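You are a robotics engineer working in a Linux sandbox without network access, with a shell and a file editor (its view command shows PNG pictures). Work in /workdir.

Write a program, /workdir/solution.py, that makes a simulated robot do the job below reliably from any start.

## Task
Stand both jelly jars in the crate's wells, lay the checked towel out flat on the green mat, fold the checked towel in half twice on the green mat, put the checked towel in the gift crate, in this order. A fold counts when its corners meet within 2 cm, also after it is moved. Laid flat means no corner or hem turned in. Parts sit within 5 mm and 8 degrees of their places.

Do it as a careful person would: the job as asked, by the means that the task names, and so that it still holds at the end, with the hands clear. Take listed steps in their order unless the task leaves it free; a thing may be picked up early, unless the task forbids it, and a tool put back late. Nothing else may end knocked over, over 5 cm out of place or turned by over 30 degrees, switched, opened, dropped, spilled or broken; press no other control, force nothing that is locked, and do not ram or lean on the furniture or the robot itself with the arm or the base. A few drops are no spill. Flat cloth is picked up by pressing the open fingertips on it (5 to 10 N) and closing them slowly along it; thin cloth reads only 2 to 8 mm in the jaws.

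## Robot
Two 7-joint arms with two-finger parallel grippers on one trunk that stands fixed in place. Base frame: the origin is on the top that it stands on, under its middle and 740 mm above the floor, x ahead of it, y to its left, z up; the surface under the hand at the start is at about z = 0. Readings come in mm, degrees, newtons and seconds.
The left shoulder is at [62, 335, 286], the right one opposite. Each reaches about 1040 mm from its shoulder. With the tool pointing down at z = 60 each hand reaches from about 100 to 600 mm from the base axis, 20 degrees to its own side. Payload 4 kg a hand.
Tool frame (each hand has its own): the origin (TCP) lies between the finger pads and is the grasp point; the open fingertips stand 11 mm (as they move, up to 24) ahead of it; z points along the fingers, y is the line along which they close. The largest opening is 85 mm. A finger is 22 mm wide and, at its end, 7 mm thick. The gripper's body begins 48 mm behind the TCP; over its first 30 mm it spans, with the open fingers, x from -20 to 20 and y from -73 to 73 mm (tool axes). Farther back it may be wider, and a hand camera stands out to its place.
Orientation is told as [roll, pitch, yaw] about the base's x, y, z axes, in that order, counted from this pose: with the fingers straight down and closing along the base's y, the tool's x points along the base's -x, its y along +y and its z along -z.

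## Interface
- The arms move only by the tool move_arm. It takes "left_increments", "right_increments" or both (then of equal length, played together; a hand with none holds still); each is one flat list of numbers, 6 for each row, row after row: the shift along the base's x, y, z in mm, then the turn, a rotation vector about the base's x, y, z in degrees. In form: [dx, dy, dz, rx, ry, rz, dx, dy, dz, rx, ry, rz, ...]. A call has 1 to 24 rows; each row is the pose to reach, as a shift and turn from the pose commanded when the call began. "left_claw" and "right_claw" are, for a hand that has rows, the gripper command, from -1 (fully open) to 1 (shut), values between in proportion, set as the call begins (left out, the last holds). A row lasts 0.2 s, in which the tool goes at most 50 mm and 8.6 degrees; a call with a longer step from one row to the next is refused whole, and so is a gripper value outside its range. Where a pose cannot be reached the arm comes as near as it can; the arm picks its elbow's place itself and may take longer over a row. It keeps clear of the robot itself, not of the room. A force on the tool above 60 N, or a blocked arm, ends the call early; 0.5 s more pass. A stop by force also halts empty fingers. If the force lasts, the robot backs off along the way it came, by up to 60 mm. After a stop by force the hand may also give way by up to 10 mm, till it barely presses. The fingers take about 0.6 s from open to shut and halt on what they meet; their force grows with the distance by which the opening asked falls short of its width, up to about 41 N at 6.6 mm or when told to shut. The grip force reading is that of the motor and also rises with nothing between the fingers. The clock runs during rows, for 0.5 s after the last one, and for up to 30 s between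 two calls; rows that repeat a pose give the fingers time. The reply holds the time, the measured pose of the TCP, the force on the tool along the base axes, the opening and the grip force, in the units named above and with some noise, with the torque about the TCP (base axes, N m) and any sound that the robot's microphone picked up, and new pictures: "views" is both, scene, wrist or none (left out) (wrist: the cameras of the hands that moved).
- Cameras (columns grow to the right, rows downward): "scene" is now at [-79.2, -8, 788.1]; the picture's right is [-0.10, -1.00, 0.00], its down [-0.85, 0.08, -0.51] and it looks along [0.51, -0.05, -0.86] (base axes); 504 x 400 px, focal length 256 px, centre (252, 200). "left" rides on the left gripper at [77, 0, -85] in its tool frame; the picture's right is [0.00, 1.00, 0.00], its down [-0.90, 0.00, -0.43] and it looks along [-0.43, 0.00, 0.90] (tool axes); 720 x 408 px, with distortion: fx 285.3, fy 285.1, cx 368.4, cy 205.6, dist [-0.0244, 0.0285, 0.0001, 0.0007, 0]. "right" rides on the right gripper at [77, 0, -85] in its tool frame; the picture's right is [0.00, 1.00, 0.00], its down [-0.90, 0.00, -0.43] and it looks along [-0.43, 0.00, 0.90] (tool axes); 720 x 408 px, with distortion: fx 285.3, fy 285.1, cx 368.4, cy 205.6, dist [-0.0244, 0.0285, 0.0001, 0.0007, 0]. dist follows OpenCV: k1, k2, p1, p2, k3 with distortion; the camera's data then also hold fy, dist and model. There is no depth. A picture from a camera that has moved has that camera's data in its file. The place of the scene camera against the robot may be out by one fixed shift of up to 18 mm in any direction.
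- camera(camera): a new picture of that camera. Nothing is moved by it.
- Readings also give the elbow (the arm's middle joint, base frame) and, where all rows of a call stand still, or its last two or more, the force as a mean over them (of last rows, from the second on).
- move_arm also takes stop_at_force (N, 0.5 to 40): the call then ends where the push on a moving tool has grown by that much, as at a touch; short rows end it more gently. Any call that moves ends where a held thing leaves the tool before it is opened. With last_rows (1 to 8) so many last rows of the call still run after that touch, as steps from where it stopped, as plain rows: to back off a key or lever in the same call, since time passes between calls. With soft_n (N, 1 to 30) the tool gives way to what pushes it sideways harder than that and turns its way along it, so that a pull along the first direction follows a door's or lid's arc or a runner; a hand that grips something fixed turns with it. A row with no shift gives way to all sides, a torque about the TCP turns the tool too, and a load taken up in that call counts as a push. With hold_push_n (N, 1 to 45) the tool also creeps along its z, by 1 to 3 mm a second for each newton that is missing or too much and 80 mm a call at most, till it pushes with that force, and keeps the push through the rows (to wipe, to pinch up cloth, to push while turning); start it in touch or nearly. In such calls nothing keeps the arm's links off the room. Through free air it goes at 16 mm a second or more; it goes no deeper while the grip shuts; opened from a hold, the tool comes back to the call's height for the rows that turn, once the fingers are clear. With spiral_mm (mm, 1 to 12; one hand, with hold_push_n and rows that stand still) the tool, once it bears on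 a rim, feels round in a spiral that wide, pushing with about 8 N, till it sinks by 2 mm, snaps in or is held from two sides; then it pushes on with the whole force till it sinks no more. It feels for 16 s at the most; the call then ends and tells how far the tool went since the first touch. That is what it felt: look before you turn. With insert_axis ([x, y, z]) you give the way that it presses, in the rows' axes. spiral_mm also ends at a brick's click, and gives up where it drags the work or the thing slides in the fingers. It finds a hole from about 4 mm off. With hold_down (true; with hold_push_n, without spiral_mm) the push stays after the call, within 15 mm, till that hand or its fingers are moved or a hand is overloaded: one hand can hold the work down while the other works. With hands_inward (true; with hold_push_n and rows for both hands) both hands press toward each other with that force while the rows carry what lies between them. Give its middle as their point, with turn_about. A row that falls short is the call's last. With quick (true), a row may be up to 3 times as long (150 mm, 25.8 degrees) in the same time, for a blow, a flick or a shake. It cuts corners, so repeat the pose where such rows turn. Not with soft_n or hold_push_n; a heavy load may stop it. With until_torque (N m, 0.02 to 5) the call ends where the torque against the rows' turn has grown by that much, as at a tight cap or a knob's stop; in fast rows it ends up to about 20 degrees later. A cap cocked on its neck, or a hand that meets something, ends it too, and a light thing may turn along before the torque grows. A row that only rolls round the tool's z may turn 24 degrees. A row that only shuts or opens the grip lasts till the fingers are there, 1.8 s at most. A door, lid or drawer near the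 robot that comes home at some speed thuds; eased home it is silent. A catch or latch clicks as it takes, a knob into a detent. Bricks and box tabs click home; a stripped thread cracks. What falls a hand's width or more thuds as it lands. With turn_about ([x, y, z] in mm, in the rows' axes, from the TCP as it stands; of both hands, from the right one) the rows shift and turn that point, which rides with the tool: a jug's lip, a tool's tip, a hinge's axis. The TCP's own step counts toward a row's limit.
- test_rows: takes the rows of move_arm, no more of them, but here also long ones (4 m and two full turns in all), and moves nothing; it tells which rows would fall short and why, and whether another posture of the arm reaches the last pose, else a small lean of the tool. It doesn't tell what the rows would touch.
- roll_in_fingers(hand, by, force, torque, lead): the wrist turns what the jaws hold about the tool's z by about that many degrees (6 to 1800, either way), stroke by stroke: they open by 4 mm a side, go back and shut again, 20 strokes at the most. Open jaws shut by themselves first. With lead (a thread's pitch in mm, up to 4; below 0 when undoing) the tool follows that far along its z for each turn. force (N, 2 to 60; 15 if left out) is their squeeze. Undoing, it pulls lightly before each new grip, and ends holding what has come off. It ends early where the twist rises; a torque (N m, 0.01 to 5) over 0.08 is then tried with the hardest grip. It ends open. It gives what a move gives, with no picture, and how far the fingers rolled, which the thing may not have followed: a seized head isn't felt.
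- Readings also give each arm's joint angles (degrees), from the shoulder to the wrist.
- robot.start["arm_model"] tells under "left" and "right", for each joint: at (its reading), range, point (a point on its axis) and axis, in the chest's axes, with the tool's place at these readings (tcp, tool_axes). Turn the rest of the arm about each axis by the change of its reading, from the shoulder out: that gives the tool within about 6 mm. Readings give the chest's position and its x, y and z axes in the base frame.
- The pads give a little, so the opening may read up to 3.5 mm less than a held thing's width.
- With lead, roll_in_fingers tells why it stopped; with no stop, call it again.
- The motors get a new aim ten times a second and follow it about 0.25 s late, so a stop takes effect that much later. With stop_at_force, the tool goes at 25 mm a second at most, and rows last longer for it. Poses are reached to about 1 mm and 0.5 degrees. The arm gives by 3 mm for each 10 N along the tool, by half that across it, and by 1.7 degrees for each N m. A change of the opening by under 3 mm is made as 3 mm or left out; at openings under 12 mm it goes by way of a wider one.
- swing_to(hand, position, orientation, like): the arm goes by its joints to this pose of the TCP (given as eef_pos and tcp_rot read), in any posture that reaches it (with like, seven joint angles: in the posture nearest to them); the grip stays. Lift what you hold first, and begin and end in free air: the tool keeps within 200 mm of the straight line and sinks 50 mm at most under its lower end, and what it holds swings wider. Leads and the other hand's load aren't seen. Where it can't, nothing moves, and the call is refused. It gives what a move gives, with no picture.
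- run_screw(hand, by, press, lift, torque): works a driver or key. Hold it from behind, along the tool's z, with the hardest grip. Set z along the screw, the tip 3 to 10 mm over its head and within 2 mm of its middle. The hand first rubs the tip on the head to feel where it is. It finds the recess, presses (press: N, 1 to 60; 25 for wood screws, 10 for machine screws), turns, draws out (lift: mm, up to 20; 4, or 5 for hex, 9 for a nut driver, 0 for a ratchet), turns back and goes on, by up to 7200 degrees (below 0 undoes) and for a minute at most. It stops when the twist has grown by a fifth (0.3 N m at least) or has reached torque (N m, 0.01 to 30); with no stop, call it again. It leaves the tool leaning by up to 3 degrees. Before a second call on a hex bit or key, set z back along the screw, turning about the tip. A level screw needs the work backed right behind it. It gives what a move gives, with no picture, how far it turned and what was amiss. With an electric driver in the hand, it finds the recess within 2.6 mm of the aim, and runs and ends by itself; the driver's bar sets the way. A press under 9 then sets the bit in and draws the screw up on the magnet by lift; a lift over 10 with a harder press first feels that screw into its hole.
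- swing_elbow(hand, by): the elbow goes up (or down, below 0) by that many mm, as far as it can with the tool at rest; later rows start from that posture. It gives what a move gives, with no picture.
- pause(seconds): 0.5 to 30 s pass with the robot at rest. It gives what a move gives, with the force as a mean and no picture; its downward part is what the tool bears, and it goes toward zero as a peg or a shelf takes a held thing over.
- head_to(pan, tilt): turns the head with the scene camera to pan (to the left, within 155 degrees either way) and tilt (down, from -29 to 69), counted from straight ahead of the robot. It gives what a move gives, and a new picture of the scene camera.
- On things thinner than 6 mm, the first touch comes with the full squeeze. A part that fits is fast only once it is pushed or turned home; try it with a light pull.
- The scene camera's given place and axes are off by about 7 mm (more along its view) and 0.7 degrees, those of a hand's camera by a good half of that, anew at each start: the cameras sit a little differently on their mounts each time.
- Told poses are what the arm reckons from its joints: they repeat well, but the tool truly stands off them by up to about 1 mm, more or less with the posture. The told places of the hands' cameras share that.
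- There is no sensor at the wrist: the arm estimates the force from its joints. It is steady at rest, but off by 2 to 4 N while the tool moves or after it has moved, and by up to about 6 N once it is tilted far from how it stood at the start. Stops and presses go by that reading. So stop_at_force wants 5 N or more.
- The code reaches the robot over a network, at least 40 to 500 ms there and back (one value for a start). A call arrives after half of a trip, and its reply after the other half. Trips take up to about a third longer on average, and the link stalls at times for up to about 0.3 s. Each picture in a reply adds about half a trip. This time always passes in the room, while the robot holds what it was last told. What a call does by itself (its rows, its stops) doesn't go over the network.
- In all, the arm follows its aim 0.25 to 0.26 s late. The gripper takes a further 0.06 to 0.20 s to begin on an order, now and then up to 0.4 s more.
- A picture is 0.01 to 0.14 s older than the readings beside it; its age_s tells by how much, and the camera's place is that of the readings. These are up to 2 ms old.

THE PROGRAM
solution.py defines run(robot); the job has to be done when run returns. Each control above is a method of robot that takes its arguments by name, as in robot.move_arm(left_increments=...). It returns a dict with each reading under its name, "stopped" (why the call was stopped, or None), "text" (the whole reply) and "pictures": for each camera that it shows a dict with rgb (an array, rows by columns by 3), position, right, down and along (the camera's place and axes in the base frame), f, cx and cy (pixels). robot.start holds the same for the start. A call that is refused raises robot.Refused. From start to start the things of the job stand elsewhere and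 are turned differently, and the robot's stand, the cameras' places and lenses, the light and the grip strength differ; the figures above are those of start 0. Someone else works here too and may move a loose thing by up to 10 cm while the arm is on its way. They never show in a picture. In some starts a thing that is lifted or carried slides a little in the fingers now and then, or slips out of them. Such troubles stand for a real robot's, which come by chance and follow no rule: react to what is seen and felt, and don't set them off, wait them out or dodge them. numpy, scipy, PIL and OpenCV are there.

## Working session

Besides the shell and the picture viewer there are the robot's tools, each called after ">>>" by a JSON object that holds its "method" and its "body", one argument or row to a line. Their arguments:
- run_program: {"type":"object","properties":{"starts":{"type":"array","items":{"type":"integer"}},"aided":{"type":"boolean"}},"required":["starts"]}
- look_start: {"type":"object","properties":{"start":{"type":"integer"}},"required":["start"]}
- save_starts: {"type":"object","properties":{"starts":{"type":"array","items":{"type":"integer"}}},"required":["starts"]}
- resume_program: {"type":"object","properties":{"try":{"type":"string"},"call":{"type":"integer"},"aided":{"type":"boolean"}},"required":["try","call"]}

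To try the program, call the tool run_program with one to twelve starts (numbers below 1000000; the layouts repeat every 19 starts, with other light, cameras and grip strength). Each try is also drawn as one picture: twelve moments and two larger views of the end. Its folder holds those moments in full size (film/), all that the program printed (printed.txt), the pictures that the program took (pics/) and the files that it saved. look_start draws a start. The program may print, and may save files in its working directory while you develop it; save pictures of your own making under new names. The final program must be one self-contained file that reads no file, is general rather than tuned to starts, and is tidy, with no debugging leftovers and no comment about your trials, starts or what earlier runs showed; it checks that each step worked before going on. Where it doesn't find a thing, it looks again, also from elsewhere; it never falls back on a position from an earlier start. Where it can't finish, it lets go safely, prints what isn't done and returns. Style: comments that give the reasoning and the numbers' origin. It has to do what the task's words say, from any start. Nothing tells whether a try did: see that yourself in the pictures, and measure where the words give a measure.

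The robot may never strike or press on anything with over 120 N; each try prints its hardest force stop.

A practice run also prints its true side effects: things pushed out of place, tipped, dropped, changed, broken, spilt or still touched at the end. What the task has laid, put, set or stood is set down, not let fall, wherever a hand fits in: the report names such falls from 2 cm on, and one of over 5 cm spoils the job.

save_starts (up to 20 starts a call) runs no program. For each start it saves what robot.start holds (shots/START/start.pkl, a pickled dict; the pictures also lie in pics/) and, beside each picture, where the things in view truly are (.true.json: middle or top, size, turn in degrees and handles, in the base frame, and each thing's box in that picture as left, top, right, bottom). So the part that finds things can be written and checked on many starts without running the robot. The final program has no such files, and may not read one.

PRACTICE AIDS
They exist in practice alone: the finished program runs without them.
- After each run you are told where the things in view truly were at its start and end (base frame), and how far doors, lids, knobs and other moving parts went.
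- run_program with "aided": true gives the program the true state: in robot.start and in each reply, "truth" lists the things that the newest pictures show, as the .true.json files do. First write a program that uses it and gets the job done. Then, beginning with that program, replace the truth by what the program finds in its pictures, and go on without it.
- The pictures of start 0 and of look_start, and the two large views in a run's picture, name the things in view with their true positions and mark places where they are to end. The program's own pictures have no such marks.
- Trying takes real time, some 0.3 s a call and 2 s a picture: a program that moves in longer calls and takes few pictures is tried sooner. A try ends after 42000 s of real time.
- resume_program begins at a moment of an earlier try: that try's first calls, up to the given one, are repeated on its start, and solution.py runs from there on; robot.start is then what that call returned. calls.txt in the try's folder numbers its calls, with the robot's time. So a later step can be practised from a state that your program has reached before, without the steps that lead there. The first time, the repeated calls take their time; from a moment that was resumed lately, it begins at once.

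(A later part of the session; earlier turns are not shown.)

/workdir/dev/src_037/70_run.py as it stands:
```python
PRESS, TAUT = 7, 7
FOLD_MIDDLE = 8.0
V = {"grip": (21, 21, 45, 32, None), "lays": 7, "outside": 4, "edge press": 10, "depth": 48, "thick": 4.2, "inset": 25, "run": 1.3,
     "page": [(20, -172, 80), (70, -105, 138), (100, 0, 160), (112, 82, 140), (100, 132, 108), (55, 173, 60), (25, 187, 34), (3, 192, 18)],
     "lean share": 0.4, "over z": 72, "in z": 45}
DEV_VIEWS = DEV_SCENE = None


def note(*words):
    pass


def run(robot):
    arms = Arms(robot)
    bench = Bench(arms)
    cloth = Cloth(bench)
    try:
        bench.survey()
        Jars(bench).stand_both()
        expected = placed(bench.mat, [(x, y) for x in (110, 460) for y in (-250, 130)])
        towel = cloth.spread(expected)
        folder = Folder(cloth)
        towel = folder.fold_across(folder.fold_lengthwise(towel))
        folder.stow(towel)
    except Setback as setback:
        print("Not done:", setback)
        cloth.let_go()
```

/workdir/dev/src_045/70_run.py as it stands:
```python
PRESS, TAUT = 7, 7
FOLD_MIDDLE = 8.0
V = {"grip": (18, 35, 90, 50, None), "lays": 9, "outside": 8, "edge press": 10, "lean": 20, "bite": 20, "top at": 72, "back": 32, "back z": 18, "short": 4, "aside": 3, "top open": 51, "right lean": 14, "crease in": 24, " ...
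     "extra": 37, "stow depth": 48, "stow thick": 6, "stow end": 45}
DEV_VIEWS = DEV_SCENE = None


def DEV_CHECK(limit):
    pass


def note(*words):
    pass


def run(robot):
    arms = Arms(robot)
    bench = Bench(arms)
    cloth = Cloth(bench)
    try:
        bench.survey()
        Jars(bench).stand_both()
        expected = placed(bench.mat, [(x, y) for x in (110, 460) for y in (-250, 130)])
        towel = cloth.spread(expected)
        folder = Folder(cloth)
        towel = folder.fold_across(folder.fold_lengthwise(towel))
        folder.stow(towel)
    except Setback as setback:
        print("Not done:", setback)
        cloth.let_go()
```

```bash
cd /workdir; cat src/65_fold.py; cat src/70_run.py
```

```text
# ---------------------------------------------------------------- folding and stowing

def carried(poses, middle, turn, z):
    """The hands' poses, moved to a new middle and turned as one rigid pair."""
    start, pivot = middle_of(poses), np.r_[0, 0, turn]
    return {hand: hand_pose(middle + placed(pivot, pose[:2] - start), z, pose[3] + turn, placed(pivot, pose[4:]))
            for hand, pose in poses.items()}


def middle_of(poses):
    return np.mean([pose[:2] for pose in poses.values()], 0)


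def joined(*stations):
    """Paths through stations, each of which gives a pose or a path for each hand."""
    return {hand: [pose for station in stations for pose in np.reshape(station[hand], (-1, 6))]
            for hand in stations[0]}


def level_pair(points, z, yaws):
    poses = {hand: level_pose(hand, points[hand], z, yaws[hand]) for hand in HANDS}
    if any(pose is None for pose in poses.values()):
        raise Setback("the towel is out of reach")
    return poses


def laying_down(ends, way, drop, sweep):
    """Stations that lay cloth, hanging by `drop`, down along `way`. As it lands the hands go
    on almost level by `sweep`, which turns the ends of all layers back and leaves no tuck."""
    legs = ((drop + sweep, drop + 8), (drop + 0.55 * sweep, drop - 22), (drop - 15, drop - 47), (22, 20), (0, 0))
    return [{hand: shifted(pose, -back * way, pose[2] + up) for hand, pose in ends.items()} for back, up in legs]


class EdgeGrip:
    """The fingers astride an edge of the folded towel. A pinch from above takes the top
    layer alone; a finger that comes along the mat from outside pushes up all layers."""

    def __init__(self, held, inward, opening, thickness):
        self.held, self.inward, self.opening, self.thickness = held, inward, opening, thickness

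    def pose(self, closed, z=0):
        """The pose with the fingers closed by this share. The inner finger stays where it is,
        on the cloth, and the hand tilts to keep the outer one lower by the cloth's thickness."""
        width = self.opening * (1 - closed)
        tilt = min(np.degrees((self.thickness + V["swell"] * closed) / (width + 7)), V["tilt cap"])
        return hand_pose(self.held[:2] - width / 2 * self.inward, z, self.held[3], self.held[4:] - tilt * self.inward)


class Folder:
    def __init__(self, cloth):
        self.cloth, self.bench, self.arms = cloth, cloth.bench, cloth.arms

    def check_reach(self, poses, *stations):
        if not self.arms.can_follow(joined(self.arms.over(poses), *stations)):
            raise Setback("the arms cannot follow the fold")

    def follow(self, stations, step):
        self.arms.move(joined(*stations), step=step, views=DEV_VIEWS)
        if not self.cloth.holds(stations[0]):
            raise Setback("the towel slipped from the fingers")

    def release(self, ways):
        """Open, with room on the side to which the held cloth falls back, and rise."""
        arms = self.arms
        arms.move({hand: [shifted(arms.pose(hand), 8 * way)] for hand, way in ways.items()},
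                  dict.fromkeys(ways, 36), rest=1)
        arms.move({hand: [shifted(arms.pose(hand), z=TRAVEL)] for hand in ways}, step=25, views=DEV_VIEWS)

    def look(self, middle, size, z):
        corners = middle + (np.array(size) / 2 + 28) * [(-1, -1), (-1, 1), (1, -1), (1, 1)]
        towel = self.bench.look_at_towel(placed(self.bench.mat, corners), z)
        note("towel", towel)
        self.cloth.misfit(towel, size)
        return towel

    def straddle(self, grips):
        arms = self.arms
        arms.move(arms.over({hand: grip.pose(0, 70) for hand, grip in grips.items()}),
                  {hand: grip.opening for hand, grip in grips.items()})
        arms.move({hand: [touching(grip.pose(0), 6)] for hand, grip in grips.items()}, step=35)
        arms.press(grips, V["edge press"], views=DEV_VIEWS)
        for closed in (0.22, 0.45, 0.7, 1):
            arms.move({hand: [grip.pose(closed, arms.pose(hand)[2])] for hand, grip in grips.items()},
                      {hand: grip.opening * (1 - closed) for hand, grip in grips.items()},
                      rest=1 + 2 * (closed == 1), hold_push_n=V["edge press"], views=DEV_VIEWS if closed == 1 else None)
        self.follow([{hand: shifted(arms.pose(hand), z=28) for hand in grips}], 15)

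    def fold_lengthwise(self, towel):
        arms, mat = self.arms, self.bench.mat
        near_right, far_right, far_left, near_left = towel.quad()
        points = {"left": towel.halfway(far_left, near_left, V["inset"]), "right": towel.halfway(near_right, far_right, V["inset"])}
        points = {hand: point + V["aside1"] * heading(mat[2]) for hand, point in points.items()}
        across = bearing(points["left"] - points["right"])
        poses = level_pair(points, 0, {"left": across, "right": across - 360})
        half = dist(*points.values()) / 2
        drop, back = TOWEL_SHORT / 2 - 25, -heading(mat[2])
        ends = level_pair({hand: placed(mat, STRIP + (19 - TOWEL_SHORT / 4, SIDE[hand] * half)) for hand in HANDS}, 14,
                          {"left": mat[2] + 90, "right": mat[2] - 270})
        start, *down = laying_down(ends, back, drop, V["sweep1"])
        up = [{hand: shifted(pose, z=start[hand][2]) for hand, pose in poses.items()}, start]
        self.check_reach(poses, *up, *down)
        arms.move(arms.over({hand: shifted(pose, z=60) for hand, pose in poses.items()}), dict.fromkeys(HANDS, 51))
        arms.move({hand: [touching(pose, 6)] for hand, pose in poses.items()}, step=35)
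        arms.press(HANDS, PRESS + 1)
        arms.move(dict.fromkeys(HANDS, []), dict.fromkeys(HANDS, 0), rest=4, hold_push_n=PRESS + 1)
        self.follow([{hand: shifted(arms.pose(hand), z=28) for hand in HANDS}], 15)
        self.follow(up, 30)
        self.follow(down, 24)
        self.release(dict.fromkeys(HANDS, back))
        return self.look_at_strip()

    def look_at_strip(self):
        return self.look(STRIP, (TOWEL_SHORT / 2, TOWEL_LONG), 6.0)

    def look_at_square(self):
        return self.look(SQUARE, (TOWEL_SHORT / 2, TOWEL_LONG / 2), 10.0)

    def pinch(self, poses):
        arms = self.arms
        arms.move({hand: [touching(pose, 6)] for hand, pose in poses.items()}, step=35)
        arms.press(poses, PRESS + 1, views=DEV_VIEWS)
        arms.move(dict.fromkeys(poses, []), dict.fromkeys(poses, 0), rest=4, hold_push_n=PRESS + 1, views=DEV_VIEWS)

    def hem_below(self, hem, out):
        """How far beyond `hem` the right hand's camera sees the cloth end, between the fingers."""
        points = hem + np.arange(-18, 19, 3.0)[:, None] * left_of(out)
        shift, good = find_steps(self.bench.view("right"), (1, 0, 0), points, np.tile(out, (len(points), 1)),
                                 MAT.height + 2, 22, 0.4)
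        note("hem", shift, good.sum())
        if good.mean() < 0.5:
            raise Setback("the lower hem is not in sight")
        return np.percentile(shift[good], 25)

    def take_bottom_hem(self, hem, out):
        arms = self.arms
        top = hand_pose(hem - V["top at"] * out, 0, bearing(out), -V["lean"] * out)
        bottom = hand_pose(hem - (V["bite"] - 11) * out, 0, bearing(out) - 180)
        arms.move(arms.over({"left": shifted(top, z=60), "right": shifted(bottom, 20 * out, 60)}),
                  {"left": V["top open"], "right": V["bottom open"]})
        self.pinch({"left": top})
        top = arms.pose("left")
        self.follow([{"left": shifted(top, z=V["back z"])}, {"left": shifted(top, -V["back"] * out, V["back z"])}], 10)
        arms.move({"right": [shifted(bottom, z=30)]}, rest=1, views="wrist")
        beyond = self.hem_below(hem, out)
        self.pinch({"right": shifted(bottom, beyond * out)})
        self.follow([{"right": hand_pose(arms.pose("right")[:2], 13, bottom[3], V["right lean"] * out)}], 10)
        self.follow([{"left": shifted(top, -V["short"] * out, 14)}], 10)
        if not V["repinch"]:
            return
        arms.move({"left": []}, {"left": 30}, rest=2, views=DEV_VIEWS)
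        arms.move({"left": [shifted(top, -25 * out, 55)]}, {"left": 51})

    def across_poses(self, crease, hem):
        out = unit(hem - crease)
        return {"left": hand_pose(crease + V["crease in"] * out if V["repinch"] else hem - V["top at"] * out, 0, bearing(out), -V["crease lean"] * out),
                "right": hand_pose(hem - (V["bite"] - 11) * out, 0, bearing(out) - 180, V["right lean"] * out)}

    def across_stations(self, poses):
        mat = self.bench.mat
        out, way = heading(mat[2]), left_of(heading(mat[2]))
        span = dist(poses["left"][:2], poses["right"][:2]) + V["taut"]
        hem = placed(mat, SQUARE + (TOWEL_SHORT / 4 - 3, TOWEL_LONG / 4 - 19))
        ends = {"left": hand_pose(hem - span * out, 16 - V["lower"], mat[2], V["way lean"] * way - V["carry lean"] * out),
                "right": hand_pose(hem, 16, mat[2] - 180, V["way lean"] * way + V["right lean"] * out)}
        start, *down = laying_down(ends, way, TOWEL_LONG / 2 - 18, V["sweep2"])
        return [{hand: np.r_[pose[:2], start[hand][2:]] for hand, pose in poses.items()}, start], down

    def fold_across(self, strip):
        arms, mat = self.arms, self.bench.mat
        near_right, far_right, far_left, near_left = strip.quad()
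        crease, hem = strip.halfway(near_left, near_right, 0), strip.halfway(far_right, far_left, 0)
        out, way = unit(hem - crease), left_of(heading(mat[2]))
        crease, hem = crease - V["aside"] * left_of(out), hem - V["aside"] * left_of(out)
        poses = self.across_poses(crease, hem)
        up, down = self.across_stations(poses)
        self.check_reach(poses, *up, *down)
        self.take_bottom_hem(hem, out)
        if V["repinch"]:
            arms.move({"left": [shifted(poses["left"], z=45)]}, views=DEV_VIEWS)
            self.pinch({"left": poses["left"]})
        poses = {hand: arms.pose(hand) for hand in HANDS}
        self.follow([{hand: shifted(pose, z=28) for hand, pose in poses.items()}], 10)
        up, down = self.across_stations(poses)
        self.follow(up, 25)
        if DEV_VIEWS: arms.move(dict.fromkeys(HANDS, []), rest=4, views=DEV_VIEWS)
        DEV_CHECK(90)
        self.follow(down[:2], 24)
        self.follow(down[2:], 24)
        self.release(dict.fromkeys(HANDS, way))
        DEV_CHECK(35)
        arms.move({hand: [shifted(arms.pose(hand), (0, 120 * SIDE[hand]), TRAVEL + 40)] for hand in HANDS})
        return self.look_at_square()

    def stow_stations(self, held, inward):
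        crate = self.bench.crate
        poses, drop = {"right": held}, TOWEL_LONG / 2 - 30
        end = carried(poses, placed(crate, (V["stow end"], 0)), wrapped(crate[2] + 180 - bearing(inward)), 22)["right"]
        z = drop + CRATE.height + 25
        up = [carried(poses, held[:2] + 0.15 * drop * inward, 0, 0.6 * drop), carried(poses, held[:2] + 0.7 * drop * inward, 0, z)]
        legs = ((V["stow run"], z), (V["stow run"], drop + 22), (150, drop - 15), (70, 95), (20, 42), (0, 22))
        stations = [{"right": shifted(end, -back * heading(crate[2]), height)} for back, height in legs]
        return up, stations[:2], stations[2:]

    def stow(self, square):
        arms, bench = self.arms, self.bench
        near, far, _, _ = square.quad()
        along = unit(far - near)
        inward = left_of(along)
        held = level_pose("right", square.inside_edge((far + near) / 2, inward, V["stow depth"]), 0, bearing(along) + V["stow yaw"])
        grip = EdgeGrip(held, inward, V["stow depth"] + V["outside"], V["stow thick"])
        up, over, down = self.stow_stations(held, inward)
        arms.move(arms.over({"left": hand_pose((430, 520), 300, 90)}))
        self.check_reach({"right": grip.pose(0)}, *up, *over, *down)
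        self.straddle({"right": grip})
        self.follow(up, 25)
        self.follow(over, 25)
        self.follow(down[:2], 24)
        self.follow(down[2:], 24)
        self.release({"right": heading(bench.crate[2])})
        bench.look({"right": camera_pose(bench.crate[:2] + (0, -60), 340, -90, 15)})


STRIP, SQUARE = np.array([95.0, 15]), np.array([100.0, 125])

PRESS, TAUT = 7, 7
FOLD_MIDDLE = 8.0
V = {"grip": (18, 35, 90, 50, None), "lays": 9, "outside": 8, "edge press": 10, "inset": 25, "aside1": 3, "sweep1": 50,
     "lean": 20, "bite": 16, "top at": 72, "back": 32, "back z": 18, "short": 4, "repinch": False, "lower": 5, "aside": 3, "top open": 40, "bottom open": 56,
     "right lean": 14, "crease in": 24, "taut": 0, "crease lean": 20, "carry lean": 20, "sweep2": 85, "way lean": 20, "stow yaw": -180,
     "swell": 3.3, "tilt cap": 14, "stow depth": 48, "stow thick": 6, "stow end": 45, "stow run": 245}
DEV_VIEWS = DEV_SCENE = None


def DEV_CHECK(limit):
    pass


def note(*words):
    pass


def run(robot):
    arms = Arms(robot)
    bench = Bench(arms)
    cloth = Cloth(bench)
    try:
        bench.survey()
        Jars(bench).stand_both()
        expected = placed(bench.mat, [(x, y) for x in (110, 460) for y in (-250, 130)])
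        towel = cloth.spread(expected)
        folder = Folder(cloth)
        towel = folder.fold_across(folder.fold_lengthwise(towel))
        folder.stow(towel)
    except Setback as setback:
        print("Not done:", setback)
        cloth.let_go()
```

```bash
cd /workdir; cat src/00_head.py src/10_view.py src/15_kinds.py src/20_towel.py
```

```text
"""Stand two jars in the crate's wells, spread the towel on the mat, fold it twice
and lay it in the crate. Lengths are in mm, angles in degrees, all in the base frame."""

import itertools

import cv2
import numpy as np
from scipy import ndimage
from scipy.optimize import least_squares
from scipy.spatial.transform import Rotation


class Box:
    """A kind of rectangular thing: its size, and the mix in which it stands out
    from the grey table by at least twice `contrast`."""

    def __init__(self, size, height, mix, contrast):
        self.size, self.height, self.mix, self.contrast = np.array(size), height, mix, contrast


WORK_AREA = ((0, -750), (800, 600))
FINGER_SHADOWS = [np.array([
    (232, 242), (278, 242), (278, 305), (232, 400), (505, 400), (452, 305), (452, 242), (498, 242),
    (545, 305), (600, 322), (720, 385), (720, 408), (0, 408), (0, 385), (130, 322), (185, 305)])]
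LABEL_RADIUS, LID_RADIUS = 21.0, 25.5

PERIOD = 36.0

HEM_PHASE = 13.7
TOWEL_LONG, TOWEL_SHORT = 436.0, 297.0

HANDS = ("left", "right")
SIDE = {"left": 1, "right": -1}
FINGERS_DOWN = np.diag([-1.0, 1, -1])
FINGER = 23.0
WRIST = 310.0
CAMERA = np.array([77.0, 0, -85])
CAMERA_TILT = 25.5
NEAREST, FARTHEST = 272.0, 700.0
OPEN = 85.0
TRAVEL = 140.0

JAR_RADIUS, JAR_HEIGHT, JAR_GRASP = 28.0, 82.0, 41.0
CRATE_FLOOR = 5.0
WELLS = np.array([(136.5, -67), (136.5, 67)])
BAY_MIDDLE, BAY_SIZE = np.array([-34.0, 0]), np.array([267.0, 196])


class Setback(Exception):
    """A step did not come off; the message says what was seen or felt."""

# ---------------------------------------------------------------- pictures

def unit(v):
    v = np.asarray(v, float)
    return v / (np.linalg.norm(v, axis=-1, keepdims=True) + 1e-12)


def heading(degrees):
    return np.array([np.cos(np.radians(degrees)), np.sin(np.radians(degrees))])


def bearing(v):
    return np.degrees(np.arctan2(v[1], v[0]))


def left_of(v):
    return np.asarray(v)[..., ::-1] * [-1, 1]


def dist(a, b):
    return np.linalg.norm(np.subtract(a, b), axis=-1)


def at_height(xy, z):
    xy = np.asarray(xy, float)
    return np.concatenate([xy, np.broadcast_to(z, xy.shape[:-1])[..., None]], -1)


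def placed(pose, local):
    """Table points from points in the frame of a thing at pose (x, y, turn)."""
    along = heading(pose[2])
    return pose[:2] + np.asarray(local, float) @ [along, left_of(along)]


def local_to(pose, xy):
    along = heading(pose[2])
    return (np.asarray(xy, float) - pose[:2]) @ np.array([along, left_of(along)]).T


def wrapped(degrees, middle=0):
    return (degrees - middle + 180) % 360 - 180 + middle


def disc(radius):
    return cv2.getStructuringElement(cv2.MORPH_ELLIPSE, (2 * int(radius) + 1,) * 2)


def blur(image, sigma):
    return cv2.GaussianBlur(np.asarray(image, np.float32), (0, 0), sigma)


class View:
    """A picture and its camera. Colours are compared as logarithms of channel
    ratios, which shadows and exposure leave alone."""

    def __init__(self, picture, camera, mount=np.zeros(6)):
        self.camera = camera
        self.told_place = np.array(picture["position"], float)
        self.told_axes = np.array([picture[k] for k in ("right", "down", "along")], float)
        self.focal = np.array([picture["f"], picture.get("fy", picture["f"])])
        self.centre = np.array([picture["cx"], picture["cy"]])
        self.lens = list(picture.get("dist", [0.0] * 5))
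        self.rgb = np.asarray(picture["rgb"], np.float32)
        self.clear = np.ones(self.rgb.shape[:2], np.float32)
        if camera != "scene":
            for finger in FINGER_SHADOWS:
                cv2.fillPoly(self.clear, [finger], 0.0)
        self.set_mount(mount)

    def set_mount(self, mount):
        """Correct the told pose by a shift (mm) and turn (degrees) in camera axes."""
        self.place = self.told_place + mount[:3] @ self.told_axes
        self.axes = Rotation.from_rotvec(mount[3:], degrees=True).as_matrix() @ self.told_axes

    def pixels(self, points):
        ray = (points - self.place) @ self.axes.T
        x, y = np.moveaxis(ray[..., :2] / np.maximum(ray[..., 2:], 1.0), -1, 0)
        k1, k2, p1, p2, k3 = self.lens
        r = np.minimum(x * x + y * y, 4.0)
        radial = 1 + r * (k1 + r * (k2 + r * k3))
        return self.centre + self.focal * np.stack(
            [x * radial + 2 * p1 * x * y + p2 * (r + 2 * x * x),
             y * radial + 2 * p2 * x * y + p1 * (r + 2 * y * y)], -1)

    def sample(self, points):
        """The colours at a 2-D array of base points, and which of them are in sight."""
        uv = self.pixels(points).astype(np.float32)
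        rgb = cv2.remap(self.rgb, uv, None, cv2.INTER_LINEAR, borderMode=cv2.BORDER_REPLICATE)
        return rgb, cv2.remap(self.clear, uv, None, cv2.INTER_LINEAR) > 0.99


def log_ratio(rgb, over, under):
    # The offset keeps the grain of dark pixels from looking like colour.
    return np.log((rgb[..., over] + 6) / (rgb[..., under] + 6))


def share(rgb, mix):
    """A mix of the channels relative to the brightness."""
    return rgb @ np.float32(mix) / (rgb.mean(-1) + 6)


class Plan:
    """A view redrawn as seen from straight above on the plane at height z;
    columns run along x and rows along y."""

    def __init__(self, view, low, high, z, step):
        self.low, self.step = np.array(low, float), step
        xs, ys = (np.arange(a, b, step) for a, b in zip(low, high))
        self.xy = np.stack(np.meshgrid(xs, ys), -1)
        self.rgb, self.seen = view.sample(at_height(self.xy, z))

    def read(self, image, xy):
        index = (np.asarray(xy) - self.low) / self.step
        flat = ndimage.map_coordinates(np.asarray(image, np.float32),
                                       index.reshape(-1, 2).T[::-1], order=1)
        return flat.reshape(index.shape[:-1])

    def inside(self, pose, size):
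        return (np.abs(local_to(pose, self.xy)) < np.asarray(size) / 2).all(-1)


# ---------------------------------------------------------------- mat, crate and jars

def find_box(view, kind):
    """The rough pose of the mat or the crate: a patch of its size and colour
    with another colour all round it. None if there is none in the picture."""
    plan = Plan(view, *WORK_AREA, kind.height / 2, 5.0)
    tone = share(plan.rgb, kind.mix)
    vote = np.where(plan.seen, np.clip(tone / kind.contrast - 1, -1, 1), 0)
    reach = np.arange(-70, 71) * plan.step
    grid = np.stack(np.meshgrid(reach, reach), -1)
    best, pose = 0.8, None
    for turn in range(-45, 46, 5):
        out = np.abs(grid @ np.array([heading(turn), left_of(heading(turn))]).T) - kind.size / 2
        patch, border = out.max(-1) < 0, np.abs(out.max(-1) - 20) < 12
        score = cv2.filter2D(vote, -1, patch / patch.sum() - border / border.sum(),
                             borderType=cv2.BORDER_CONSTANT)
        if score.max() > best:
            best, pose = score.max(), np.r_[plan.xy.reshape(-1, 2)[score.argmax()], turn]
    return pose


def box_outline(kind):
    """Points along a box's upper outer edge in its own frame, and their outward normals."""
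    points, normals = [], []
    for normal in np.array([[1.0, 0], [0, 1], [-1, 0], [0, -1]]):
        half = np.abs(left_of(normal)) @ kind.size / 2 - 12
        run = np.arange(-half, half, 8.0)[:, None]
        points += list(normal * kind.size / 2 + run * left_of(normal))
        normals += [normal] * len(run)
    return np.array(points), np.array(normals)


def find_steps(view, mix, points, outward, z, reach, least):
    """How far along `outward` from each point a mix of the channels drops most
    steeply, and whether it drops there by the share `least` of the brightness."""
    offsets = np.arange(-reach - 4, reach + 4.1, 0.5)
    rgb, seen = view.sample(at_height(points[:, None] + offsets[:, None] * outward[:, None], z))
    level = ndimage.gaussian_filter1d(rgb @ np.float32(mix), 2, axis=1)
    drop = level[:, :-10] - level[:, 10:]
    # The centre of the slope, unlike its peak, stays put in a grainy picture.
    slope = np.maximum(-np.gradient(level, axis=1), 0) ** 2
    slope *= np.abs(np.arange(len(offsets)) - 5 - drop.argmax(1)[:, None]) <= 6
    good = seen.all(1) & (drop.max(1) > least * rgb.mean((1, 2)))
    return slope @ offsets / (slope.sum(1) + 1e-9), good


def fit_boxes(views, boxes, mounts=None):
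    """Refine the poses in `boxes` (kind: pose) on their outlines in the views and,
    if `mounts` is given, the hand cameras' mounting errors with them: seen from
    opposite sides, a mounting error shifts an outline in opposite directions.
    Returns for each box how many points fit to a pixel, in the direction that has fewer."""
    kinds, cameras = list(boxes), list(mounts or {})

    def unpack(x):
        for i, kind in enumerate(kinds):
            boxes[kind] = x[3 * i:3 * i + 3].copy()
        for camera, mount in zip(cameras, x[3 * len(kinds):].reshape(-1, 6)):
            mounts[camera] = mount.copy()
        for view in views:
            if view.camera in cameras:
                view.set_mount(mounts[view.camera])

    def misfits(x):
        unpack(x)
        return [((view.pixels(at_height(placed(boxes[kind], local), z)) - found) * across).sum(-1)
                for view, kind, local, z, found, across in edges]

    def residuals(x):
        # The cameras are told to within about 4 mm and 0.4 degrees.
        prior = x[3 * len(kinds):].reshape(-1, 6) / [3, 3, 5, 0.4, 0.4, 0.4]
        misfit = np.concatenate(misfits(x))
        return np.r_[misfit / (1 + (misfit / slack) ** 2) ** 0.35, prior.ravel()]

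    x = np.concatenate([boxes[k] for k in kinds] + [mounts[c] for c in cameras])
    for reach, slack in ((22, 4.0), (8, 1.0), (4, 0.5)):
        edges = []
        for view, kind in itertools.product(views, kinds):
            local, normals = box_outline(kind)
            points = placed(boxes[kind], local)
            outward = placed(boxes[kind], normals) - boxes[kind][:2]
            # Where the camera sees a wall from outside, the outline is that wall's foot.
            z = kind.height * (((view.place[:2] - points) * outward).sum(1) < 0)
            shift, good = find_steps(view, kind.mix, points, outward, z[:, None], reach, kind.contrast)
            found = points + shift[:, None] * outward
            uv = view.pixels(at_height(found, z))
            across = left_of(unit(view.pixels(at_height(found + left_of(outward), z)) - uv))
            edges.append((view, kind, local[good], z[good], uv[good], across[good]))
        if sum(len(edge[2]) for edge in edges) < 20:
            return dict.fromkeys(kinds, 0)
        x = least_squares(residuals, x, x_scale="jac", max_nfev=15).x
    fitting = {kind: np.zeros(2) for kind in kinds}
    for (_, kind, local, *_), misfit in zip(edges, misfits(x)):
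        fitting[kind] += (np.abs(local[np.abs(misfit) < 1]) == kind.size / 2).sum(0)
    return {kind: counts.min() for kind, counts in fitting.items()}


def find_lids(view, low, high, z):
    """The centres of the jar lids at height z: a white label in a gold ring. Glare
    can bleach part of the ring, and there the white ends at the lid's edge instead."""
    plan = Plan(view, low, high, z, 2.0)
    yellow = share(plan.rgb, (0.5, 0.5, -1))
    x, y = np.meshgrid(*[np.arange(-15, 16) * plan.step] * 2)
    radius, sector = np.hypot(x, y), (np.arctan2(y, x) / np.pi * 4) // 1 % 8
    gold = []
    for k in range(8):
        ring = (sector == k) & (radius > LABEL_RADIUS) & (radius < LID_RADIUS)
        label = (sector == k) & (np.abs(radius - LABEL_RADIUS + 6) < 3)
        gold.append(cv2.filter2D(yellow, -1, ring / ring.sum() - label / label.sum()))
    gold = np.sort(gold, 0)
    score = np.minimum(gold, 0.4).mean(0) * (gold[0] > -0.1)
    score *= cv2.erode(plan.seen.astype(np.uint8), disc(13))
    spokes = heading(np.arange(0, 360, 7.5)).T
    nudges = np.stack(np.meshgrid(*[np.arange(-6, 6.1, 0.25)] * 2), -1).reshape(-1, 1, 2)
    lids = []
    for centre in plan.xy[(score > 0.12) & (score == cv2.dilate(score, disc(15)))]:
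        for _ in range(2):
            start = centre + (LABEL_RADIUS + 2) * spokes
            shift, good = find_steps(view, (-0.2, 0, 1), start, spokes, z, 5, 0.1)
            radii = dist(start + shift[:, None] * spokes, centre + nudges)
            off = np.minimum(np.abs(radii - LABEL_RADIUS), np.abs(radii - LID_RADIUS) + 0.2)
            best = (np.minimum(off, 1.5) ** 2 * good).sum(1).argmin()
            centre = centre + nudges[best, 0]
        if (good & (off[best] < 1.2)).mean() > 0.65 and all(dist(centre, c) > 30 for c in lids):
            lids.append(centre)
    return lids


MAT = Box((390.0, 540.0), 2.0, (-0.6, 1, -0.4), 0.1)
CRATE = Box((347.0, 208.0), 40.0, (1, 0, -1), 0.3)
# ---------------------------------------------------------------- the towel

class Towel:
    """The towel's outline in one view, and which stretches of it are hems."""

    STEP = 2.0  # spacing of the outline's points

    def __init__(self, view, centre, z, keep_out=()):
        plan = self.plan = Plan(view, np.subtract(centre, (400, 420)), np.add(centre, (400, 420)),
                                z, 1.25)
        self.dye = blur(log_ratio(plan.rgb, 0, 2), 0.8)
        self.mask = self.segment(keep_out)
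        self.area = self.mask.sum() * plan.step ** 2
        if self.area > 0:
            self.trace()

    def segment(self, keep_out):
        """The dark checks show as dots of dye that nothing else on the table has.
        All three shades are equally bright in the red channel, so the region is
        grown from the dots up to the strongest edge in that channel."""
        plan, px = self.plan, 1 / self.plan.step
        free = plan.seen.copy()
        for pose, size in keep_out:
            free &= ~plan.inside(pose, size)
        yellow = blur(log_ratio(plan.rgb, 1, 2), 2 * px)
        dots = cv2.morphologyEx(yellow, cv2.MORPH_TOPHAT, disc(15 * px)) > 0.25
        dots &= free & (log_ratio(plan.rgb, 0, 1) > 0.2) & (plan.rgb[..., 0] > 60)
        dots = cv2.morphologyEx(dots.astype(np.uint8), cv2.MORPH_OPEN, disc(2 * px))
        groups, count = ndimage.label(ndimage.distance_transform_edt(1 - dots) < 24 * px)
        if dots.sum() < 600 * px * px:
            return np.zeros_like(free)
        sizes = [ndimage.label(dots * (groups == k + 1))[1] for k in range(count)]
        dots = dots * (groups == np.argmax(sizes) + 1)
        away = ndimage.distance_transform_edt(1 - dots) * plan.step
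        red = blur(plan.rgb[..., 0], 1)
        bright = red / (blur(red * dots, 20 * px) / (blur(dots, 20 * px) + 1e-6) + 1)
        # Overexposed orange turns yellow-green, but the mat is far darker.
        green = (blur(share(plan.rgb, MAT.mix), 1) > MAT.contrast) & (bright < 0.75)
        grey = (away > 35) & (away < 80) & free & ~green
        cast = np.percentile(self.dye[grey], 30) if grey.sum() > 500 else 0.0
        warm = (self.dye > cast + 0.3) & (bright > 0.7) & (away < 28) & ~green & free
        cool = (self.dye < cast + 0.08) & (bright < 0.9)
        seeds = np.zeros(free.shape, np.int32)
        seeds[cv2.erode((green | cool | (bright < 0.4)).astype(np.uint8), disc(1)) > 0] = 1
        seeds[away > 34] = 1
        seeds[cv2.erode(warm.astype(np.uint8), disc(2)) > 0] = 2
        # What is out of sight seeds neither side, and its black border lets nothing through.
        relief = np.repeat((red * free).astype(np.uint8)[..., None], 3, -1)
        grown = (cv2.watershed(relief, seeds * free) == 2) & free
        grown = cv2.morphologyEx(grown.astype(np.uint8), cv2.MORPH_CLOSE, disc(3))
        parts, count = ndimage.label(cv2.morphologyEx(grown, cv2.MORPH_OPEN, disc(2)))
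        if count == 0:
            return np.zeros_like(free)
        return ndimage.binary_fill_holes(parts == np.bincount(parts.ravel())[1:].argmax() + 1)

    def trace(self):
        plan = self.plan
        contour = max(cv2.findContours(self.mask.astype(np.uint8), cv2.RETR_EXTERNAL,
                                       cv2.CHAIN_APPROX_NONE)[0], key=len)
        if cv2.contourArea(contour, True) < 0:
            contour = contour[::-1]
        line = ndimage.gaussian_filter1d(plan.low + contour[:, 0] * plan.step, 1.5, 0, mode="wrap")
        along = np.r_[0, np.cumsum(dist(line, np.roll(line, -1, 0)))]
        even = np.arange(0, along[-1], self.STEP)
        line = np.stack([np.interp(even, along[:-1], c, period=along[-1]) for c in line.T], -1)
        self.tangent = unit(np.roll(line, -6, 0) - np.roll(line, 6, 0))
        inward = left_of(self.tangent)
        # The mask ends one pixel short of the edge.
        self.line = line - plan.step * inward
        self.cut = plan.read(plan.seen, self.line - 5 * inward) < 0.5

        # Beside a hem the stripes run parallel to the outline, and a dyed stripe
        # begins right at the hem or half a period in. Folds cut the checks anywhere.
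        depth = np.arange(3, 3 + PERIOD, 1.5)
        strip = np.minimum(plan.read(self.dye, self.line[:, None] + depth[:, None] * inward[:, None]), 1.6)
        strip -= strip.mean(1, keepdims=True)
        span = int(PERIOD / self.STEP)
        wave = ndimage.uniform_filter1d(strip @ np.exp(-2j * np.pi * depth / PERIOD), span, mode="wrap")
        power = ndimage.uniform_filter1d((strip ** 2).sum(1), span, mode="wrap")
        wave *= np.exp(2j * np.pi * HEM_PHASE / PERIOD) / np.sqrt(power * len(depth) / 2 + 1e-6)
        self.wave = wave
        self.hem = np.where(self.cut, 0, wave.real - 0.5 * np.sign(wave.real) * np.minimum(
            np.abs(wave.imag), 2 * np.abs(wave.real)))

    def stretch(self, index, start, end):
        """Indices of the outline from `start` to `end` mm past a point (before it if negative)."""
        steps = np.arange(abs(start), abs(end), self.STEP) / self.STEP
        return (index + np.sign(end) * steps).astype(int) % len(self.line)

    def tips(self):
        """The places where the outline turns outward sharply."""
        line = self.line
        back, on = unit(np.roll(line, 12, 0) - line), unit(np.roll(line, -12, 0) - line)
        turn = np.degrees(np.arctan2((left_of(-back) * on).sum(1), (-back * on).sum(1)))
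        peaks = (turn > 35) & (turn == ndimage.maximum_filter1d(turn, 35, mode="wrap"))
        found = [self.tip_at(i) for i in np.flatnonzero(peaks) if not self.cut[i]]
        found.sort(key=lambda tip: -tip.quality)
        return [tip for i, tip in enumerate(found)
                if all(dist(tip.point, better.point) > 30 for better in found[:i])]

    def tip_at(self, index):
        """A tip is a corner of the towel where two hems meet at a right angle. The
        hems are also tried further out, past a curled or turned-in end."""
        point = self.line[index]
        near = self.plan.xy[self.mask]
        tip = Tip(point, unit(near[dist(near, point) < 55].mean(0) - point))
        for start, end, worth in ((10, 64, 1.0), (35, 95, 0.8), (60, 120, 0.6)):
            sides = [self.stretch(index, sign * start, sign * end) for sign in (1, -1)]
            lines = [fit_line(self.line[side]) for side in sides]
            hems = np.array([direction for _, direction in lines])
            hemlike = min(abs(self.hem[side[7:]].mean()) for side in sides)
            if hemlike < 0.55 or left_of(hems[0]) @ hems[1] < np.cos(np.radians(20)):
                continue
            corner = crossing(*lines)
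            gap = dist(self.line, corner).min()
            quality = worth * np.clip((40 - gap) / 34, 0, 1)
            if quality > tip.quality:
                tip = Tip(corner, unit(hems.sum(0)), hems, quality, gap)
        return tip

    def hem_ends(self):
        """Points 16 mm short of where a hem leaves the outline; gaps of 20 mm are bridged."""
        found = []
        for sign in (1, -1):
            hem = ndimage.maximum_filter1d(sign * self.hem > 0.55, 11, mode="wrap")
            hem = ndimage.minimum_filter1d(hem, 11 + 16, mode="wrap")
            found += [Tip(self.line[i], left_of(self.tangent[i]))
                      for i in np.flatnonzero(hem != np.roll(hem, 1))]
        return found

    def hem_between(self, a, b):
        """How much of the straight way from a to b has a hem beside it."""
        along = unit(b - a)
        local = (self.line - a) @ np.array([along, left_of(along)]).T
        beside = (local[:, 0] > 0) & (local[:, 0] < dist(a, b)) & (np.abs(local[:, 1]) < 35)
        beside &= np.abs(self.tangent @ along) > 0.9
        return abs(self.hem[beside & (np.abs(self.hem) > 0.55)].sum()) * self.STEP

    def quad(self):
        """The corners of the four straight sides that fit the outline best, in the
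        order near right, far right, far left, near left."""
        corners = cv2.boxPoints(cv2.minAreaRect(self.line.astype(np.float32))).astype(float)
        middle = corners.mean(0)
        corners = np.array(sorted(corners, key=lambda c: bearing(c - middle)))
        for band in (25, 8):
            lines = []
            for a, b in zip(corners, np.roll(corners, -1, 0)):
                along = unit(b - a)
                local = (self.line - a) @ np.array([along, left_of(along)]).T
                side = (np.abs(local[:, 1]) < band) & (self.tangent @ along > 0.8)
                lines.append(fit_line(self.line[side]) if side.sum() > 10 else (a, along))
            corners = np.array([crossing(lines[i - 1], lines[i]) for i in range(4)])
        return corners

    def halfway(self, a, b, inset):
        """The point `inset` inside the side from corner a to corner b that halves the cloth.
        The checks are centred on the towel, so it is on the nearest edge of a stripe,
        even where a ruffled end makes the outline's middle a few mm out."""
        along = unit(b - a)
        point = (a + b) / 2 + 25 * left_of(along)
        run, band = np.arange(-PERIOD, PERIOD, 1.0), np.arange(-9, 9, 2.0)
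        strip = self.plan.read(self.dye, point + run[:, None, None] * along + band[:, None] * left_of(along))
        strip = np.minimum(strip, 1.6).mean(1)
        dyed = np.angle((strip - strip.mean()) @ np.exp(2j * np.pi * run / PERIOD)) * PERIOD / (2 * np.pi)
        return self.inside_edge(point + (dyed % (PERIOD / 2) - PERIOD / 4) * along, left_of(along), inset)

    def inside_edge(self, point, inward, inset):
        """The point, moved along `inward` to lie `inset` inside the outline a finger's width around."""
        local = local_to(np.r_[point, bearing(inward)], self.line)
        edge = (np.abs(local[:, 1]) < 14) & (np.abs(local[:, 0]) < 60)
        if not edge.any():
            raise Setback("the towel's edge is not straight")
        return point + (np.percentile(local[edge, 0], 25) + inset) * inward

    def depth(self, xy):
        """How far inside the outline a point lies."""
        return cv2.pointPolygonTest(self.line.astype(np.float32), tuple(map(float, xy)), True)


class Tip:
    """A point of the outline; `quality` runs from 0 for a mere fold to 1 for a
    corner of the towel that lies flat, and `gap` is how much of a corner is missing."""

    def __init__(self, point, inward, hems=(), quality=0.0, gap=0.0):
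        self.point, self.inward, self.hems, self.quality, self.gap = point, inward, hems, quality, gap

    def hem_towards(self, other):
        """The hem that runs from this corner to another point, if one does."""
        along = unit(other.point - self.point)
        return next((hem for hem in self.hems if hem @ along > np.cos(np.radians(20))), None)


def fit_line(points):
    """A point on the line through the points and its direction, from first to last."""
    fit = cv2.fitLine(points.astype(np.float32), cv2.DIST_L1, 0, 0.01, 0.01).ravel().astype(float)
    return fit[2:], fit[:2] * (1 if fit[:2] @ (points[-1] - points[0]) >= 0 else -1)


def crossing(first, second):
    (a, u), (b, v) = first, second
    return a + u * ((b - a) @ left_of(v)) / (u @ left_of(v) + 1e-9)


def ranked_pairs(towel):
    """Pairs of places to hold the towel up by, the most promising first.

    Held by two corners of a hem it hangs flat. Held by one corner and a point
    on one of its hems, that corner's other hem hangs straight and offers two
    corners next time. Held by any two far points, it trails a corner. A hem
    that is not in sight all the way may have a flap on it, which stays draped over it."""
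    pairs = []
    for a, b in itertools.combinations(towel.tips() + towel.hem_ends(), 2):
        span = dist(a.point, b.point)
        if span < 190:
            continue
        ends = [p.quality * (p.hem_towards(q) is not None) for p, q in ((a, b), (b, a))]
        if span > TOWEL_LONG + 25:
            ends = [0, 0]
        long = span > TOWEL_SHORT + 35
        uncovered = min(towel.hem_between(a.point, b.point) / (0.85 * span - 25), 1) ** 2
        worth = max(ends) * (800 if long else 400) + min(ends) * (400 if span > TOWEL_SHORT - 35 else 100)
        score = span * (0.8 + 0.6 * uncovered) + worth * (0.3 + 0.7 * uncovered)
        pairs.append((score, a, b))
    return sorted(pairs, key=lambda pair: -pair[0])
```

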